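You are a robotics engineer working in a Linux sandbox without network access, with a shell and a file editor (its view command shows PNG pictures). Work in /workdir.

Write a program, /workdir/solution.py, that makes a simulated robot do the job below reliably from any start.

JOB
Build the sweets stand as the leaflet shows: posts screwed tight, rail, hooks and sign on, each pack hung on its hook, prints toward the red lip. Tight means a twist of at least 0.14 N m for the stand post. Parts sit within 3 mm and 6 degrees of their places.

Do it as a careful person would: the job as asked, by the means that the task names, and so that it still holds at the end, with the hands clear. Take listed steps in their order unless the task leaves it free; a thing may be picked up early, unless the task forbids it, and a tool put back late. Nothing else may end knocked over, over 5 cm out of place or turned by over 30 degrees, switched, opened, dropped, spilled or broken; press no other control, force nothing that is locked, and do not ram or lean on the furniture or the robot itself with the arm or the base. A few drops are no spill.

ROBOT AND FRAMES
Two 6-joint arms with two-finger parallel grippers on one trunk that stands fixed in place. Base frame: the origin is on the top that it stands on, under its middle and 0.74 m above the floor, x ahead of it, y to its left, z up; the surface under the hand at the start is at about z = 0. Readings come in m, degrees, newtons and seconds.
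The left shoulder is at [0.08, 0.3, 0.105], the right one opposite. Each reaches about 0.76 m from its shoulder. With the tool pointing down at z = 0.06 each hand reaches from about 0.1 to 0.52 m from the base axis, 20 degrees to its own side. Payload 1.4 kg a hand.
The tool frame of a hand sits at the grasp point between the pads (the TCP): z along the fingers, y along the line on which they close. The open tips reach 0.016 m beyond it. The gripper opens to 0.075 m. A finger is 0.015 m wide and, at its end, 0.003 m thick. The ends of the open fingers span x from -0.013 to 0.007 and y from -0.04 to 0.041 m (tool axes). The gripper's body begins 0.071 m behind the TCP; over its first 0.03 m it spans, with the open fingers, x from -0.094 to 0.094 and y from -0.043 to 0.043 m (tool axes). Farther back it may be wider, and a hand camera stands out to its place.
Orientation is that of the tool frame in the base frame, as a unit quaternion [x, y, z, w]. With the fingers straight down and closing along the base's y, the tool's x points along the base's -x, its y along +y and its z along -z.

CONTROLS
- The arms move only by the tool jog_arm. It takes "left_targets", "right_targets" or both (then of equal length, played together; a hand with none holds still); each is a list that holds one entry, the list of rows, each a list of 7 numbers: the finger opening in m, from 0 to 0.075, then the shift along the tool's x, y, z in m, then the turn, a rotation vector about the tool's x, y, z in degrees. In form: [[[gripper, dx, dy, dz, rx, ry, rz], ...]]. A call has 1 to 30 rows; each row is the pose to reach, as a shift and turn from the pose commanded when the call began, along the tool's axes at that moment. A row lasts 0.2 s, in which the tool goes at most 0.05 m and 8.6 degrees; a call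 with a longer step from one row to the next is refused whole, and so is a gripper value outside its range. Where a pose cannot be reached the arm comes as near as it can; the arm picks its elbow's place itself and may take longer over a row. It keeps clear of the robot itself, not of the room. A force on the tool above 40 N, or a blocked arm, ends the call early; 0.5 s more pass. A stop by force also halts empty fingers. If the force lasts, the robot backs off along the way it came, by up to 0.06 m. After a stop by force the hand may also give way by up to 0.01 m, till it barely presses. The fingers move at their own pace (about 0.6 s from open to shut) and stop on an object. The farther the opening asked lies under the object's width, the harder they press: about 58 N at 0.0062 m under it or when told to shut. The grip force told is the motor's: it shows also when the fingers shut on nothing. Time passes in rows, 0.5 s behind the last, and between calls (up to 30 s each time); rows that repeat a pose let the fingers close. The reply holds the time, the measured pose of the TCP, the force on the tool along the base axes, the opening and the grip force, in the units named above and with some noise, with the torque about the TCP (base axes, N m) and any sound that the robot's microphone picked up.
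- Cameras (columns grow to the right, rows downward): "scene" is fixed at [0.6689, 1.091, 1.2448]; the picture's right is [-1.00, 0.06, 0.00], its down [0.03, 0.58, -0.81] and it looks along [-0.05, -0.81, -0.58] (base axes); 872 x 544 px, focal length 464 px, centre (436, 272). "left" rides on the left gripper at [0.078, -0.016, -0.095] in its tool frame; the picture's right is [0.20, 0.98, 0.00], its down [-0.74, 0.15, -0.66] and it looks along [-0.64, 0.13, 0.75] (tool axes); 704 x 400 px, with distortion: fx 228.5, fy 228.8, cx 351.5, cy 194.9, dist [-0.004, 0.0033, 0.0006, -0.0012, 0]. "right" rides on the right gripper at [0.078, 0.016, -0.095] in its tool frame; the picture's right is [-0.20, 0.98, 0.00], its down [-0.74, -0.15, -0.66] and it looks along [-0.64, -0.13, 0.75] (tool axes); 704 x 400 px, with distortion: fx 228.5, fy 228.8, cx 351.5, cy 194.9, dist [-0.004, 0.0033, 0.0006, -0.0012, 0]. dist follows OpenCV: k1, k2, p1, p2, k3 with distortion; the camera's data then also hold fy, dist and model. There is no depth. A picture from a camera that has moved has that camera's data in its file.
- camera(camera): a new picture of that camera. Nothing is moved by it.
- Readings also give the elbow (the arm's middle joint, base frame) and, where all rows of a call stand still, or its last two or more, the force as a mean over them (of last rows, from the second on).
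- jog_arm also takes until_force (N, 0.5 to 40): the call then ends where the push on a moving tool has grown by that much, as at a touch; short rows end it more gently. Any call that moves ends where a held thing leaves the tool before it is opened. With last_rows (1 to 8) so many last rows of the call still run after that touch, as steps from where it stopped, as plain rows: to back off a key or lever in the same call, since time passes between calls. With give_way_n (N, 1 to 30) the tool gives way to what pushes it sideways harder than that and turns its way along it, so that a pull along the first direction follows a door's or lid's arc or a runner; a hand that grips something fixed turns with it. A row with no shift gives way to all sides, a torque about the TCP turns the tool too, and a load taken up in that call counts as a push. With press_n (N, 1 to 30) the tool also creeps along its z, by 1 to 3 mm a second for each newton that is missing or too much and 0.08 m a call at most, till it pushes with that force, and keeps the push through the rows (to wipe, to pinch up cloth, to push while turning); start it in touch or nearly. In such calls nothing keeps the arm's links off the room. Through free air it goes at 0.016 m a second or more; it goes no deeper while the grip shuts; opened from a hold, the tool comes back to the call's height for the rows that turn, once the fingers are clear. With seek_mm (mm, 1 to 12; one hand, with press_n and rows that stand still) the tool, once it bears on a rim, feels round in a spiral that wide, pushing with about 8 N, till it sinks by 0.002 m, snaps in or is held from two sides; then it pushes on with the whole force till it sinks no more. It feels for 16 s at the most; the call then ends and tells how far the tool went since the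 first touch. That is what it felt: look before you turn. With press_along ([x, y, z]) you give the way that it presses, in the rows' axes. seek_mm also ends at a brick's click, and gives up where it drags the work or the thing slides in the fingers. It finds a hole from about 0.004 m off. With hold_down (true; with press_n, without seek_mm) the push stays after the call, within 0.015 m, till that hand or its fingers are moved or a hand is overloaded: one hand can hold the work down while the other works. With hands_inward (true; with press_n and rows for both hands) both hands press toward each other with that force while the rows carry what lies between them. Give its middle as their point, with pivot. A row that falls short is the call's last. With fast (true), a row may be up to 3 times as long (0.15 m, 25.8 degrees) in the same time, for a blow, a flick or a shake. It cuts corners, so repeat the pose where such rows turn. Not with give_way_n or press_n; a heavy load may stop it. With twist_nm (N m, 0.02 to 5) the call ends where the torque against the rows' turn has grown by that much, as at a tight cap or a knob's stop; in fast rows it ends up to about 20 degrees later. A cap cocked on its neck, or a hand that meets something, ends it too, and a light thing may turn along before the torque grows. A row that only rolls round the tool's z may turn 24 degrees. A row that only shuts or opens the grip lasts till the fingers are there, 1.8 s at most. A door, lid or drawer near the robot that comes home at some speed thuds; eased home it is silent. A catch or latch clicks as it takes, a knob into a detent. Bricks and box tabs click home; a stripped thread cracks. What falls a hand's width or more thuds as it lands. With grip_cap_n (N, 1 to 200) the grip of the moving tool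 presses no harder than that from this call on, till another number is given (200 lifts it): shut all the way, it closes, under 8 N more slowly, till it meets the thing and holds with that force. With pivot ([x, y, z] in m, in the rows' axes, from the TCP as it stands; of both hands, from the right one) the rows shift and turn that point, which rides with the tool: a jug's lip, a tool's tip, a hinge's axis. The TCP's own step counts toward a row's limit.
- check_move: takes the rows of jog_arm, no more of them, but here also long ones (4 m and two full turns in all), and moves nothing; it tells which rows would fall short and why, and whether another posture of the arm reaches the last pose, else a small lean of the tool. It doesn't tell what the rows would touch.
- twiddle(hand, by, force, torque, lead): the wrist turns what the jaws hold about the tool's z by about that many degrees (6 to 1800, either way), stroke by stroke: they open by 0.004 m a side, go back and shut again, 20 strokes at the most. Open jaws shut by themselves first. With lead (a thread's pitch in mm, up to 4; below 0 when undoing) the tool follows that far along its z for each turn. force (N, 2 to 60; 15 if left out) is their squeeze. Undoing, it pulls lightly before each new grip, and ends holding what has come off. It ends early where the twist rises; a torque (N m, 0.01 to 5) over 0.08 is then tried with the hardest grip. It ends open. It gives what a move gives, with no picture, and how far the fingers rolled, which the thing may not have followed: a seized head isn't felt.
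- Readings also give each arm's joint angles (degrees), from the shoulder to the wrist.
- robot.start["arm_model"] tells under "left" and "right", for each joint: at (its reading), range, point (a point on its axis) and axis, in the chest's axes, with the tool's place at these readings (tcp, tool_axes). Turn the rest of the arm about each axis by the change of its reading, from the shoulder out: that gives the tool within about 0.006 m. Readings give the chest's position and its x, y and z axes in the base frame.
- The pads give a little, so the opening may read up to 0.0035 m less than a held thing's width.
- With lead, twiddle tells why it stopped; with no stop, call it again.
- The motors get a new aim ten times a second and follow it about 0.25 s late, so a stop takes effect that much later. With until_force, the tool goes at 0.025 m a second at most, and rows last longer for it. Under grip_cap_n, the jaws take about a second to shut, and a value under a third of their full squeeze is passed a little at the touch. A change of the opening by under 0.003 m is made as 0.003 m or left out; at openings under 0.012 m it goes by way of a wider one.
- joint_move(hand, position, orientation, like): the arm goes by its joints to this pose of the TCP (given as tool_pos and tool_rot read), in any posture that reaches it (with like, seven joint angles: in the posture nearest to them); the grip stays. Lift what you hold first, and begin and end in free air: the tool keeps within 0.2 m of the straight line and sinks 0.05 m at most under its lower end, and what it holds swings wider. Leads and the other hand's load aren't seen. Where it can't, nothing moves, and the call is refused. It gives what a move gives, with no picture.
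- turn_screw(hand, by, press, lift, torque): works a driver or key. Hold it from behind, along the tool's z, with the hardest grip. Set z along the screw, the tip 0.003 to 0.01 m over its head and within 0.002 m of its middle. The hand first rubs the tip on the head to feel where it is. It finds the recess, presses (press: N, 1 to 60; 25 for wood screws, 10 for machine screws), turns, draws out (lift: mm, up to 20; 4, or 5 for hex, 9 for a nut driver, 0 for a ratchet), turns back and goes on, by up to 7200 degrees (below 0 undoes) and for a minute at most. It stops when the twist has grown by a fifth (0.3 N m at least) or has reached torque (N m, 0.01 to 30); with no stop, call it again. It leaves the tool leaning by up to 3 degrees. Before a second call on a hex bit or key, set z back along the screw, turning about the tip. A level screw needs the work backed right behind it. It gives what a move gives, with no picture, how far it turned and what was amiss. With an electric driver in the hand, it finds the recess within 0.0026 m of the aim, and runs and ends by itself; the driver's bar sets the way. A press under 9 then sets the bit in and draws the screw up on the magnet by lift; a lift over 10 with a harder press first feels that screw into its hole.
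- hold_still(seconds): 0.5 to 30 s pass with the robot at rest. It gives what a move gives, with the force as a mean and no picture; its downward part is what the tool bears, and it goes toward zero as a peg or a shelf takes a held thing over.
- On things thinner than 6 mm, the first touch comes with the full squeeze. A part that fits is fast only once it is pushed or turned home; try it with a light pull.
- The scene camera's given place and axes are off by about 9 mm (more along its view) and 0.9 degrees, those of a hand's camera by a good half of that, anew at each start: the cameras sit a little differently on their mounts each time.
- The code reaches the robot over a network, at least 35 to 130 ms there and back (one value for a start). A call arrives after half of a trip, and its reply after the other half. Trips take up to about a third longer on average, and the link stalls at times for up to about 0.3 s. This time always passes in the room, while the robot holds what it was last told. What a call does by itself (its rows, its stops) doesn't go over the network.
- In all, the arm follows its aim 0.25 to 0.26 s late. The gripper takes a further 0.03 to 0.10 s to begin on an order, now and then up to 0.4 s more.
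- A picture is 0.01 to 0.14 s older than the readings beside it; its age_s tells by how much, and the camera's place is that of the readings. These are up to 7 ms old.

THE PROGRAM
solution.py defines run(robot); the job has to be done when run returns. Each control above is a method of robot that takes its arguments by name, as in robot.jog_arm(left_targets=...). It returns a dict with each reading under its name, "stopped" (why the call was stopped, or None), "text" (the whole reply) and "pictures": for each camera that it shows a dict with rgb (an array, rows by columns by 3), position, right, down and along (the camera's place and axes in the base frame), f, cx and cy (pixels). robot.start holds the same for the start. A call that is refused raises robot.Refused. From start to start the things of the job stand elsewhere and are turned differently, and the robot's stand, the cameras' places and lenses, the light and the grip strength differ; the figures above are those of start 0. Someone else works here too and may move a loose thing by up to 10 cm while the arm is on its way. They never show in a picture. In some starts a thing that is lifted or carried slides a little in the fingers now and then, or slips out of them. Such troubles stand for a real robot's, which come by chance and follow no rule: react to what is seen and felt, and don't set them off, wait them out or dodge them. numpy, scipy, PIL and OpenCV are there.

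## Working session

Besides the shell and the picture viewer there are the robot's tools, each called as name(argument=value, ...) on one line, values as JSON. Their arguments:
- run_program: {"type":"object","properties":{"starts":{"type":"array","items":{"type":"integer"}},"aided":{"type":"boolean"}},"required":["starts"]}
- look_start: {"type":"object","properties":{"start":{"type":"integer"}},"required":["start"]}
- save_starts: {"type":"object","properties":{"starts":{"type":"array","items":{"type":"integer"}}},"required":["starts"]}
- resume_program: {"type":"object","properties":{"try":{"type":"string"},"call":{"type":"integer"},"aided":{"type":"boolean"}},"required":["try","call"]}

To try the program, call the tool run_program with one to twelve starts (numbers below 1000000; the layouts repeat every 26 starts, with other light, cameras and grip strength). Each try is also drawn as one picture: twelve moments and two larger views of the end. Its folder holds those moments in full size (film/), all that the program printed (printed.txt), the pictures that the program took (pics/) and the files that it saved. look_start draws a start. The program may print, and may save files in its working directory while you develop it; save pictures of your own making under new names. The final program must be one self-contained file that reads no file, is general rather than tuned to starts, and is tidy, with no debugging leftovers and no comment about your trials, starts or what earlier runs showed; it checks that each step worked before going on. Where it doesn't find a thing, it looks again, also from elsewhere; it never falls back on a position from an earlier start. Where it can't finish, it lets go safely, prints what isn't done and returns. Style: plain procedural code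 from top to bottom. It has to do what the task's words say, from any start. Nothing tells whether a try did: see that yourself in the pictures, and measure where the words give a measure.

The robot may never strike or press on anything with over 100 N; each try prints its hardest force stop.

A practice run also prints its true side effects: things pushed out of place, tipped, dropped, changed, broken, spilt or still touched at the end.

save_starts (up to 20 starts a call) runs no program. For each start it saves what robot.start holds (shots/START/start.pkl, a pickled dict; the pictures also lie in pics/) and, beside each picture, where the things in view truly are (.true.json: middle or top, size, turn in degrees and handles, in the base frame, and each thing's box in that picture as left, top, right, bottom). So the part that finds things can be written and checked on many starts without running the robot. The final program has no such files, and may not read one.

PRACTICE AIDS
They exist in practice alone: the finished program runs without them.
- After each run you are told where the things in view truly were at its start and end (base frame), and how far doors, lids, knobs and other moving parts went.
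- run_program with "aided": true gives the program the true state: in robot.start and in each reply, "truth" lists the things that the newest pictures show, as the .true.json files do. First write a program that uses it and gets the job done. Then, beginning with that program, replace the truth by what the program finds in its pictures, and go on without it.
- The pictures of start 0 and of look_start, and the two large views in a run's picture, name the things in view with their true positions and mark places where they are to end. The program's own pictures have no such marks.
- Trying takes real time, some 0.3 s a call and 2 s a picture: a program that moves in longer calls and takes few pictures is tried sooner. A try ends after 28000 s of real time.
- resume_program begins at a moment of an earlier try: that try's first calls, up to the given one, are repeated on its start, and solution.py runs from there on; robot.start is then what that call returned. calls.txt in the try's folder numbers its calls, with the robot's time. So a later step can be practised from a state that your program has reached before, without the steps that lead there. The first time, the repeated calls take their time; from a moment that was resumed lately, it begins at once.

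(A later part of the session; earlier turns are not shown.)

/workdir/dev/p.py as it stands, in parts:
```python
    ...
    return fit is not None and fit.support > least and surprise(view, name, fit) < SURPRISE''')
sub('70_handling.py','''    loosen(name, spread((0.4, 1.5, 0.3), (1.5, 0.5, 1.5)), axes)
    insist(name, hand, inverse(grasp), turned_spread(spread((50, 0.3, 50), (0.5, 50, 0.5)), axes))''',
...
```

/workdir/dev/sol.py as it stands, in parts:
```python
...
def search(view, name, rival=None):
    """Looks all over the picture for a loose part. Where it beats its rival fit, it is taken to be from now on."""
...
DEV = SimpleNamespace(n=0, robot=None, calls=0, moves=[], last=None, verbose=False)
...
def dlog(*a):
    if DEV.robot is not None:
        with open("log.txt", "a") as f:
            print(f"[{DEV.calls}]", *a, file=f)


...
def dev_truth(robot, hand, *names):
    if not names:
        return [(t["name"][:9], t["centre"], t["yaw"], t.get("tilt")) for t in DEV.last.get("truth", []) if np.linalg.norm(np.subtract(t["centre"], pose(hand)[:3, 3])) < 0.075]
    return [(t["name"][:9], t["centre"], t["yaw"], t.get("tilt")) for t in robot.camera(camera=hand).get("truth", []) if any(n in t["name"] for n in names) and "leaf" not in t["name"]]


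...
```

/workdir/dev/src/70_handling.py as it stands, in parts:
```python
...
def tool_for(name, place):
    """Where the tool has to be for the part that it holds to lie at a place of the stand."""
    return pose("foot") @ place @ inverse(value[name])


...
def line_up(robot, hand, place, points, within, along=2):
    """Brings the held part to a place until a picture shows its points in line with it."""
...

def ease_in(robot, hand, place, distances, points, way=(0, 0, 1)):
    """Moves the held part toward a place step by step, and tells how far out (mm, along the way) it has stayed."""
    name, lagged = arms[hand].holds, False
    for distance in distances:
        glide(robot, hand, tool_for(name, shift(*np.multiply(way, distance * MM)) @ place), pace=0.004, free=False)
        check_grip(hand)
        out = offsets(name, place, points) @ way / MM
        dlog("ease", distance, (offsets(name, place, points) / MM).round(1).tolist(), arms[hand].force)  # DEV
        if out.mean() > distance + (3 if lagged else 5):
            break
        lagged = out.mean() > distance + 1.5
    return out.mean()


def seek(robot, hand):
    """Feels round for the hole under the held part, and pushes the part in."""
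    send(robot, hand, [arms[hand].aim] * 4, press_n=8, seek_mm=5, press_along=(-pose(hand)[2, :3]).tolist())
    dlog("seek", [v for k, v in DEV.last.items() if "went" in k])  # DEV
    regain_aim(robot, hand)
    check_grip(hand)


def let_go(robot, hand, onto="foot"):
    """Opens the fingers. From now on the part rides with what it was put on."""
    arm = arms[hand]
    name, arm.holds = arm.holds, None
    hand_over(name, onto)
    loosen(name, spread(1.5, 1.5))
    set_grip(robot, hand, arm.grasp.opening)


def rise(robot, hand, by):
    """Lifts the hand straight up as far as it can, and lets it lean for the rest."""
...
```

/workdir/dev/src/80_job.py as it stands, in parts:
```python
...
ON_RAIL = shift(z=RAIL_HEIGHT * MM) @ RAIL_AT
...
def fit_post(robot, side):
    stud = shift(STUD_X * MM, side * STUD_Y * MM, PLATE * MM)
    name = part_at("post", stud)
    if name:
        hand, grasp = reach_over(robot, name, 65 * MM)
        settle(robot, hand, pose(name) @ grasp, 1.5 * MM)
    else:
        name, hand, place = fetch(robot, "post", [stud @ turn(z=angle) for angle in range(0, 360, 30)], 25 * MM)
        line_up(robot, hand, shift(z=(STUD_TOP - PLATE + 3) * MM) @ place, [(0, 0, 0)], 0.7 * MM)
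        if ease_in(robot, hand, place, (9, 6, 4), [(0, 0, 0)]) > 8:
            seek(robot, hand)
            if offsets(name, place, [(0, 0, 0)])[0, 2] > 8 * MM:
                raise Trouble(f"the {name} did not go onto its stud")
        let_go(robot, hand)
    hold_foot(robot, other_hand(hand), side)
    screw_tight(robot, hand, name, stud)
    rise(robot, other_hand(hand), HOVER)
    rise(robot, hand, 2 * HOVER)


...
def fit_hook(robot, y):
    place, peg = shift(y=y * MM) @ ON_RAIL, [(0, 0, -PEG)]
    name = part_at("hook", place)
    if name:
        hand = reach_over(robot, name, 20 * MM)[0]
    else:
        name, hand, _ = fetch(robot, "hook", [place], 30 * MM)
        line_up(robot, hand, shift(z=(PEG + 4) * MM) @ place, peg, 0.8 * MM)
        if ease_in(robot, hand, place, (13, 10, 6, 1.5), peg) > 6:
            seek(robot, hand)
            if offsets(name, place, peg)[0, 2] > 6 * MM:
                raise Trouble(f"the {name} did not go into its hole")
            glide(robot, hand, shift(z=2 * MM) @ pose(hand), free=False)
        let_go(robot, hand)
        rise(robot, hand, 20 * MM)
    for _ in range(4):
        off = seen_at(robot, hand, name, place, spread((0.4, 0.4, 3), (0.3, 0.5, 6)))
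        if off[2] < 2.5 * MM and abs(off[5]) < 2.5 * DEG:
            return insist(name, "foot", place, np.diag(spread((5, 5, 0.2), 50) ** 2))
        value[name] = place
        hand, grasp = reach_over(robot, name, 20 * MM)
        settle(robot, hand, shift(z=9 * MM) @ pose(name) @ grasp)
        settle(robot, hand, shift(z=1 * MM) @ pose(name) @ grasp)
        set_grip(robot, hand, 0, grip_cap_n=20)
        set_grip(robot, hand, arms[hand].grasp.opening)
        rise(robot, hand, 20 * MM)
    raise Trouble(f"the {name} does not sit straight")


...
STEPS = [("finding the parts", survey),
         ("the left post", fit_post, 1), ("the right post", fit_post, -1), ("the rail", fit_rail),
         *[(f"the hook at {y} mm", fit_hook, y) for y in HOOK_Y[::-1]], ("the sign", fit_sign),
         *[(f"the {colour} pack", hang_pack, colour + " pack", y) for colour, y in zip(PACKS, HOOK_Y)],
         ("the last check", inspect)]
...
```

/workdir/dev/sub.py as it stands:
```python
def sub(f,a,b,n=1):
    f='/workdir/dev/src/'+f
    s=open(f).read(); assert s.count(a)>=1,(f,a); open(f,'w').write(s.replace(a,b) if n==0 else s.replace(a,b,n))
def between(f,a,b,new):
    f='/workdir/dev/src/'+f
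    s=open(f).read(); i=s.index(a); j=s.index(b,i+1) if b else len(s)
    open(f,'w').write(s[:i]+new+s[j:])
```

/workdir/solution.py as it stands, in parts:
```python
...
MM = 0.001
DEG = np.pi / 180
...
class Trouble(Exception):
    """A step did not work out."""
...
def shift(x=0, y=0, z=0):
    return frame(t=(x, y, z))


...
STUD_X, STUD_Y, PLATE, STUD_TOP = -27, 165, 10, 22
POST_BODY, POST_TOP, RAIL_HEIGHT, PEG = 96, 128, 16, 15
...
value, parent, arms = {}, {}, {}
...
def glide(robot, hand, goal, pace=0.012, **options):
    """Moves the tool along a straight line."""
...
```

```bash
cd /workdir/dev; cp -r src src_bak6; sed -n '/^def fit_post/,/^def lay_on_pins/p' src/80_job.py; cat > e_.py <<'E'
from sub import *
sub('70_handling.py','''def ease_in(robot, hand, place, distances, points, way=(0, 0, 1)):
    """Moves the held part toward a place step by step, and tells how far out (mm, along the way) it has stayed."""''','''def ease_in(robot, hand, place, distances, points, way=(0, 0, 1), lag=3):
    """Steps the held part toward a place till it lags behind, and tells how far out (mm, along the way) it has stayed."""''')
sub('70_handling.py','''"""Steps the held part toward a place till it lags behind, and tells how far out (mm, along the way) it has stayed."""''','''"""Steps the held part toward a place till it lags behind, and tells how far out (mm, along the way) it stays."""''')
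sub('70_handling.py','distance + (3 if lagged else 5)','distance + lag + (0 if lagged else 2)')
between('70_handling.py','def seek(','def let_go(','''def insert(robot, hand, place, point, distances):
    """Lowers a held post or hook through these distances (mm). If it lands on the rim, it is lifted and aimed anew."""
    for aside in (0, 0, -1.2, 1.2):
        aim = shift(y=aside * MM) @ place
        line_up(robot, hand, shift(z=distances[0] * MM) @ aim, [point], 0.75 * MM)
        if ease_in(robot, hand, aim, distances[1:], [point], lag=6.5) < distances[-1] + 4.5:
            return
        dlog("RIM", aside, dev_truth(robot, hand, "hook", "post", "foot"))  # DEV
    raise Trouble(f"the {arms[hand].holds} does not go in")


''')
between('80_job.py','''        line_up(robot, hand, shift(z=(STUD_TOP - PLATE + 3)''','''        let_go(robot, hand)
    hold_foot''','''        insert(robot, hand, place, (0, 0, 0), (STUD_TOP - PLATE + 3, 9, 6, 4))
''')
between('80_job.py','''        line_up(robot, hand, shift(z=(PEG + 4)''','''        let_go(robot, hand)
        rise(robot, hand, 20 * MM)
    for _''','''        insert(robot, hand, place, (0, 0, -PEG), (PEG + 4, 13, 10, 6, 1.5))
''')
sub('80_job.py','place, peg = shift(y=y * MM) @ ON_RAIL, [(0, 0, -PEG)]','place = shift(y=y * MM) @ ON_RAIL')
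E
python e_.py; cat > x_rim.py <<'E'
_ease = ease_in
_seen = {}
def ease_in(robot, hand, place, distances, points, way=(0, 0, 1), lag=3):
    name = arms[hand].holds
    if lag > 3:
        _seen[name] = _seen.get(name, 0) + 1
        if _seen[name] <= 2:
            a = np.random.default_rng(DEV.calls).uniform(0, 6.28)
            r = (3.0, 1.8)[_seen[name] - 1]
            dlog("FORCED MISS", r, round(a / DEG))
            place = shift(r * MM * np.cos(a), r * MM * np.sin(a)) @ place
            glide(robot, hand, tool_for(name, shift(z=(distances[0] + 6) * MM) @ place))
    return _ease(robot, hand, place, distances, points, way, lag)
STEPS[:] = STEPS[:8]
E
cat build.py; ./build.py x_rim.py; tail -30 ../solution.py
```

```text
def fit_post(robot, side):
    stud = shift(STUD_X * MM, side * STUD_Y * MM, PLATE * MM)
    name = part_at("post", stud)
    if name:
        hand, grasp = reach_over(robot, name, 65 * MM)
        settle(robot, hand, pose(name) @ grasp, 1.5 * MM)
    else:
        name, hand, place = fetch(robot, "post", [stud @ turn(z=angle) for angle in range(0, 360, 30)], 25 * MM)
        line_up(robot, hand, shift(z=(STUD_TOP - PLATE + 3) * MM) @ place, [(0, 0, 0)], 0.7 * MM)
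        if ease_in(robot, hand, place, (9, 6, 4), [(0, 0, 0)]) > 8:
            seek(robot, hand)
            if offsets(name, place, [(0, 0, 0)])[0, 2] > 8 * MM:
                raise Trouble(f"the {name} did not go onto its stud")
        let_go(robot, hand)
    hold_foot(robot, other_hand(hand), side)
    screw_tight(robot, hand, name, stud)
    rise(robot, other_hand(hand), HOVER)
    rise(robot, hand, 2 * HOVER)


def lay_on_pins(robot, kind, places, mouth, back=0):
#!/usr/bin/env python
"""build.py [extra.py] : dev build (extra replaces the run file); build.py final : strip DEV lines"""
import sys,glob,re,os
os.chdir(os.path.dirname(os.path.abspath(__file__)))
arg=sys.argv[1:] 
files=sorted(glob.glob('src/*.py'))
final=arg==['final']
src='\n\n\n'.join(open(f).read().strip('\n') for f in files)+'\n'
if final:
    src=re.sub(r'\n*# DEV\{.*?# DEV\}','',src,flags=re.S)
    src=''.join(l for l in src.splitlines(True) if '# DEV' not in l)
else:
    open('sol.py','w').write(src)
    for a in arg: src+='\n\n'+open(a).read()
open('../solution.py','w').write(src)
compile(src,'solution.py','exec')
print(len(src.splitlines()),'lines')
1954 lines
    def __getattr__(self, name):
        def call(**k):
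            try:
                r = getattr(self.robot, name)(**k)
            finally:
                DEV.calls += 1
            DEV.last = r
            opts = {a: b for a, b in k.items() if "targets" not in a and a not in ("position", "orientation", "like", "camera", "hand")}
            extra = [line[:200] for line in r["text"].splitlines() if not line.startswith(("time:", "left_", "right_", "chest", "head pan")) and "joints allow" not in line]
            if name != "camera" and (opts or extra):
                dlog(name, opts, extra)
            return r
        return call
# DEV}


_ease = ease_in
_seen = {}
def ease_in(robot, hand, place, distances, points, way=(0, 0, 1), lag=3):
    name = arms[hand].holds
    if lag > 3:
        _seen[name] = _seen.get(name, 0) + 1
        if _seen[name] <= 2:
            a = np.random.default_rng(DEV.calls).uniform(0, 6.28)
            r = (3.0, 1.8)[_seen[name] - 1]
            dlog("FORCED MISS", r, round(a / DEG))
            place = shift(r * MM * np.cos(a), r * MM * np.sin(a)) @ place
            glide(robot, hand, tool_for(name, shift(z=(distances[0] + 6) * MM) @ place))
    return _ease(robot, hand, place, distances, points, way, lag)
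STEPS[:] = STEPS[:8]
```

run_program(starts=[57,45,37], aided=true)

```text
start 57: the program ran to its end; ended at 704 s after 471 calls; force stops 0; side effects: none; picture: runs/055_start57/film.png
truly, at the start (base frame, m): hook rail middle [0.325, -0.034, 0.016], turned 89.0 degrees; header sign middle [0.4, -0.034, 0.037], turned 91.0 degrees; display hook middle [0.362, 0.211, 0.028], turned 90.0 degrees; haw flakes pack middle [0.27, -0.279, 0.056], turned 94.0 degrees; display hook middle [0.362, 0.266, 0.028], turned 90.0 degrees; mint drops pack middle [0.355, -0.369, 0.056], turned 87.0 degrees; display hook middle [0.277, 0.211, 0.028], turned 90.0 degrees; ginger candy pack middle [0.27, -0.369, 0.056], turned 92.0 degrees; display hook middle [0.277, 0.266, 0.028], turned 90.0 degrees; plum candy pack middle [0.355, -0.279, 0.056], turned 85.0 degrees; stand post middle [0.17, -0.279, 0.072], turned 89.0 degrees; stand post middle [0.17, 0.211, 0.072], turned 90.0 degrees; hook block middle [0.293, 0.239, 0.017], turned 90.0 degrees; spice box middle [0.355, 0.517, 0.035], turned 87.0 degrees; sesame paste jar middle [0.235, 0.52, 0.033], turned 94.0 degrees; sweets stand board middle [0.285, -0.034, 0.004], turned 90.0 degrees
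truly, at the end (base frame, m): hook rail middle [0.199, -0.034, 0.122], turned 90.0 degrees; header sign middle [0.399, -0.035, 0.037], turned 91.0 degrees; display hook middle [0.226, 0.004, 0.132], turned 89.0 degrees; haw flakes pack middle [0.27, -0.28, 0.056], turned 94.0 degrees; display hook middle [0.226, 0.082, 0.132], turned 90.0 degrees; mint drops pack middle [0.355, -0.37, 0.056], turned 87.0 degrees; display hook middle [0.225, -0.073, 0.132], turned 90.0 degrees; ginger candy pack middle [0.27, -0.37, 0.056], turned 92.0 degrees; display hook middle [0.225, -0.152, 0.132], turned 89.0 degrees; plum candy pack middle [0.355, -0.28, 0.056], turned 85.0 degrees; stand post middle [0.198, -0.2, 0.082], turned 95.0 degrees; stand post middle [0.198, 0.13, 0.082], turned 83.0 degrees; hook block middle [0.292, 0.238, 0.017], turned 90.0 degrees; spice box middle [0.355, 0.517, 0.035], turned 87.0 degrees; sesame paste jar middle [0.235, 0.52, 0.033], turned 94.0 degrees; sweets stand board middle [0.285, -0.035, 0.004], turned 90.0 degrees

start 45: the program ran to its end; ended at 687 s after 480 calls; force stops 0; side effects: none; picture: runs/055_start45/film.png
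truly, at the start (base frame, m): hook rail middle [0.325, -0.034, 0.016], turned 89.0 degrees; header sign middle [0.4, -0.034, 0.037], turned 91.0 degrees; display hook middle [0.362, 0.211, 0.028], turned 90.0 degrees; haw flakes pack middle [0.27, -0.279, 0.056], turned 94.0 degrees; display hook middle [0.362, 0.266, 0.028], turned 90.0 degrees; mint drops pack middle [0.355, -0.369, 0.056], turned 87.0 degrees; display hook middle [0.277, 0.211, 0.028], turned 90.0 degrees; ginger candy pack middle [0.27, -0.369, 0.056], turned 92.0 degrees; display hook middle [0.277, 0.266, 0.028], turned 90.0 degrees; plum candy pack middle [0.355, -0.279, 0.056], turned 85.0 degrees; stand post middle [0.17, -0.279, 0.072], turned 92.0 degrees; stand post middle [0.17, 0.211, 0.072], turned 90.0 degrees; hook block middle [0.293, 0.238, 0.017], turned 90.0 degrees; spice box middle [0.355, 0.517, 0.035], turned 87.0 degrees; sesame paste jar middle [0.235, 0.52, 0.033], turned 94.0 degrees; sweets stand board middle [0.285, -0.034, 0.004], turned 90.0 degrees
truly, at the end (base frame, m): hook rail middle [0.198, -0.034, 0.122], turned 90.0 degrees; header sign middle [0.4, -0.035, 0.037], turned 91.0 degrees; display hook middle [0.225, 0.004, 0.132], turned 90.0 degrees; haw flakes pack middle [0.27, -0.28, 0.056], turned 94.0 degrees; display hook middle [0.225, 0.082, 0.132], turned 90.0 degrees; mint drops pack middle [0.355, -0.37, 0.056], turned 87.0 degrees; display hook middle [0.225, -0.073, 0.132], turned 90.0 degrees; ginger candy pack middle [0.27, -0.37, 0.056], turned 92.0 degrees; display hook middle [0.225, -0.151, 0.132], turned 89.0 degrees; plum candy pack middle [0.355, -0.28, 0.056], turned 85.0 degrees; stand post middle [0.197, -0.2, 0.082], turned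 82.0 degrees; stand post middle [0.198, 0.13, 0.082], turned 79.0 degrees; hook block middle [0.292, 0.238, 0.017], turned 90.0 degrees; spice box middle [0.355, 0.517, 0.035], turned 87.0 degrees; sesame paste jar middle [0.235, 0.52, 0.033], turned 94.0 degrees; sweets stand board middle [0.285, -0.035, 0.004], turned 90.0 degrees

start 37: the program ran to its end; ended at 662 s after 426 calls; force stops 0; side effects: none; picture: runs/055_start37/film.png
truly, at the start (base frame, m): hook rail middle [0.325, -0.034, 0.016], turned 89.0 degrees; header sign middle [0.4, -0.034, 0.037], turned 91.0 degrees; display hook middle [0.362, 0.211, 0.028], turned 90.0 degrees; haw flakes pack middle [0.27, -0.279, 0.056], turned 94.0 degrees; display hook middle [0.362, 0.266, 0.028], turned 90.0 degrees; mint drops pack middle [0.355, -0.369, 0.056], turned 87.0 degrees; display hook middle [0.277, 0.211, 0.028], turned 90.0 degrees; ginger candy pack middle [0.27, -0.369, 0.056], turned 92.0 degrees; display hook middle [0.277, 0.266, 0.028], turned 90.0 degrees; plum candy pack middle [0.355, -0.279, 0.056], turned 85.0 degrees; stand post middle [0.17, -0.279, 0.072], turned 90.0 degrees; stand post middle [0.17, 0.211, 0.072], turned 90.0 degrees; hook block middle [0.293, 0.238, 0.017], turned 90.0 degrees; spice box middle [0.355, 0.517, 0.035], turned 87.0 degrees; sesame paste jar middle [0.235, 0.52, 0.033], turned 94.0 degrees; sweets stand board middle [0.285, -0.034, 0.004], turned 90.0 degrees
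truly, at the end (base frame, m): hook rail middle [0.197, -0.034, 0.122], turned 90.0 degrees; header sign middle [0.399, -0.035, 0.037], turned 91.0 degrees; display hook middle [0.225, 0.005, 0.132], turned 91.0 degrees; haw flakes pack middle [0.27, -0.28, 0.056], turned 94.0 degrees; display hook middle [0.224, 0.083, 0.132], turned 90.0 degrees; mint drops pack middle [0.355, -0.37, 0.056], turned 87.0 degrees; display hook middle [0.224, -0.074, 0.132], turned 89.0 degrees; ginger candy pack middle [0.27, -0.37, 0.056], turned 92.0 degrees; display hook middle [0.225, -0.151, 0.132], turned 92.0 degrees; plum candy pack middle [0.355, -0.28, 0.056], turned 85.0 degrees; stand post middle [0.198, -0.2, 0.082], turned 99.0 degrees; stand post middle [0.196, 0.13, 0.082], turned 94.0 degrees; hook block middle [0.292, 0.238, 0.017], turned 90.0 degrees; spice box middle [0.355, 0.517, 0.035], turned 87.0 degrees; sesame paste jar middle [0.235, 0.52, 0.033], turned 94.0 degrees; sweets stand board middle [0.285, -0.035, 0.004], turned 90.0 degrees
```

```bash
cd /workdir; python - <<'E'
import glob,re
for f in sorted(glob.glob('runs/055_*/log.txt')):
    print(f); row=[]
    for l in open(f):
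        if 'FETCH' in l: print('  ',' '.join(row)); row=[' '.join(l.split()[2:4])+':']
        elif 'FORCED' in l: row.append('M'+l.split()[3])
        elif ' ease ' in l and 'rail' not in row[0]:
            m=re.search(r'\[\[(.*?)\]\] \[(.*)\]',l); v=m.group(1).split(','); row.append(v[2].strip()+'/%.0fN'%float(m.group(2).split()[2]))
        elif 'RIM' in l: row.append('RIM|')
        elif 'TROUBLE' in l or 'heard' in l: row.append(l[:80])
        elif 'SEEN' in l: row.append('seen'+l[l.index('('):l.index(')')+1])
    print('  ',' '.join(row))
E
```

```text
runs/055_start37/log.txt
   
   post 2: M3.0 11.5/3N 11.4/5N 11.2/9N RIM| M1.8 9.0/-1N 6.7/-0N 3.2/1N
   post 1: M3.0 10.9/1N 8.0/1N 3.9/1N
   rail right: seen(-0.1 -0.0 0.4 0.0 -0.0 0.0)
   hook 1: M3.0 13.7/2N 10.3/3N 6.1/3N 1.5/-4N seen(0.2 0.0 0.1 -0.0 0.0 1.6)
   hook 3: M3.0 14.5/2N 10.8/-1N 7.8/-1N 3.8/1N seen(-0.0 -0.0 -0.0 -0.0 -0.0 -0.9)
   hook 4: M3.0 14.9/2N 14.4/8N 14.2/8N RIM| M1.8 13.1/2N 10.5/2N 4.9/2N 2.9/1N seen(0.4 0.1 0.4 0.0 0.2 0.8)
   hook 2: M3.0 15.3/2N 14.6/7N 14.5/10N RIM| M1.8 15.1/3N 15.0/4N 14.3/9N RIM| 15.4/2N 15.0/7N 14.7/7N RIM| 14.4/1N 11.4/2N 4.6/2N 1.2/1N seen(0.5 0.2 -0.2 -0.0 0.2 -0.0)
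runs/055_start45/log.txt
   
   post 2: M3.0 11.4/0N 11.0/6N 11.1/7N RIM| M1.8 9.9/1N 7.1/-0N 5.6/1N
   post 1: M3.0 11.3/1N 10.8/5N 10.7/7N RIM| M1.8 9.5/0N 8.5/0N 3.0/3N
   rail right: seen(0.0 0.0 0.4 -0.0 0.0 0.0)
   hook 1: M3.0 15.5/2N 15.5/3N 15.3/2N RIM| M1.8 12.2/-3N 10.2/2N 4.9/2N 0.5/1N seen(0.3 0.1 -0.5 -0.0 0.1 -0.3)
   hook 2: M3.0 14.7/-0N 14.1/6N 13.9/6N RIM| M1.8 15.2/2N 14.2/5N 14.4/3N RIM| 15.7/2N 14.5/2N 14.1/5N RIM| 15.1/1N 15.2/2N 6.9/1N 2.5/2N seen(0.3 0.1 -0.2 -0.0 0.1 0.0)
   hook 4: M3.0 15.3/4N 14.8/4N 14.4/9N RIM| M1.8 12.6/2N 8.0/1N 3.9/1N 1.8/2N seen(0.4 0.1 0.5 0.0 0.2 0.4)
   hook 3: M3.0 14.6/2N 14.4/4N 13.9/10N RIM| M1.8 14.7/2N 14.6/3N 14.1/9N RIM| 14.8/1N 11.6/2N 6.4/1N 0.9/0N seen(0.3 0.1 0.5 0.0 0.1 0.7)
runs/055_start57/log.txt
   
   post 2: M3.0 11.2/2N 11.2/4N 10.9/7N RIM| M1.8 10.2/1N 5.6/-1N 5.3/-0N
   post 1: M3.0 9.9/-1N 4.5/1N 4.5/-0N
   rail right: seen(-0.5 -0.1 0.4 -0.0 -0.2 -0.0)
   hook 1: M3.0 15.3/3N 15.3/2N 14.8/5N RIM| M1.8 14.8/2N 12.9/2N 6.6/-0N 2.3/1N seen(0.4 0.1 -0.1 -0.0 0.3 -1.5)
   hook 3: M3.0 15.3/0N 15.1/2N 14.8/7N RIM| M1.8 15.2/3N 14.8/6N 14.7/6N RIM| 15.3/2N 14.8/6N 14.6/8N RIM| 14.2/2N 11.4/1N 3.6/-1N 2.3/2N seen(0.4 0.1 -0.0 -0.0 -0.0 0.3)
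   hook 4: M3.0 15.0/2N 14.7/6N 14.2/10N RIM| M1.8 14.8/2N 10.6/3N 7.1/-2N 1.9/2N seen(0.8 0.2 0.4 -0.0 0.2 -0.3)
   hook 2: M3.0 15.5/1N 14.3/6N 14.2/8N RIM| M1.8 14.7/3N 14.5/5N 14.8/6N RIM| 16.1/2N 14.6/2N 14.3/9N RIM| 15.2/2N 11.0/2N 7.8/1N 3.9/2N seen(0.6 0.2 0.3 0.0 0.1 0.6)
```

```bash
cd /workdir/dev; python - <<'E'
from sub import *
sub('70_handling.py','for aside in (0, 0, -1.2, 1.2):','for aside in (0, 0, 0.8, -0.8):')
E
./build.py final; python lint.py; awk 'length>120' ../solution.py; cp ../solution.py final_v2.py; ./build.py; df -h /workdir | tail -1
```

```text
1818 lines
unused ['run']
unread fields set()
[]
1938 lines
/dev/vda        252G  9.9G   72G  13% /
```

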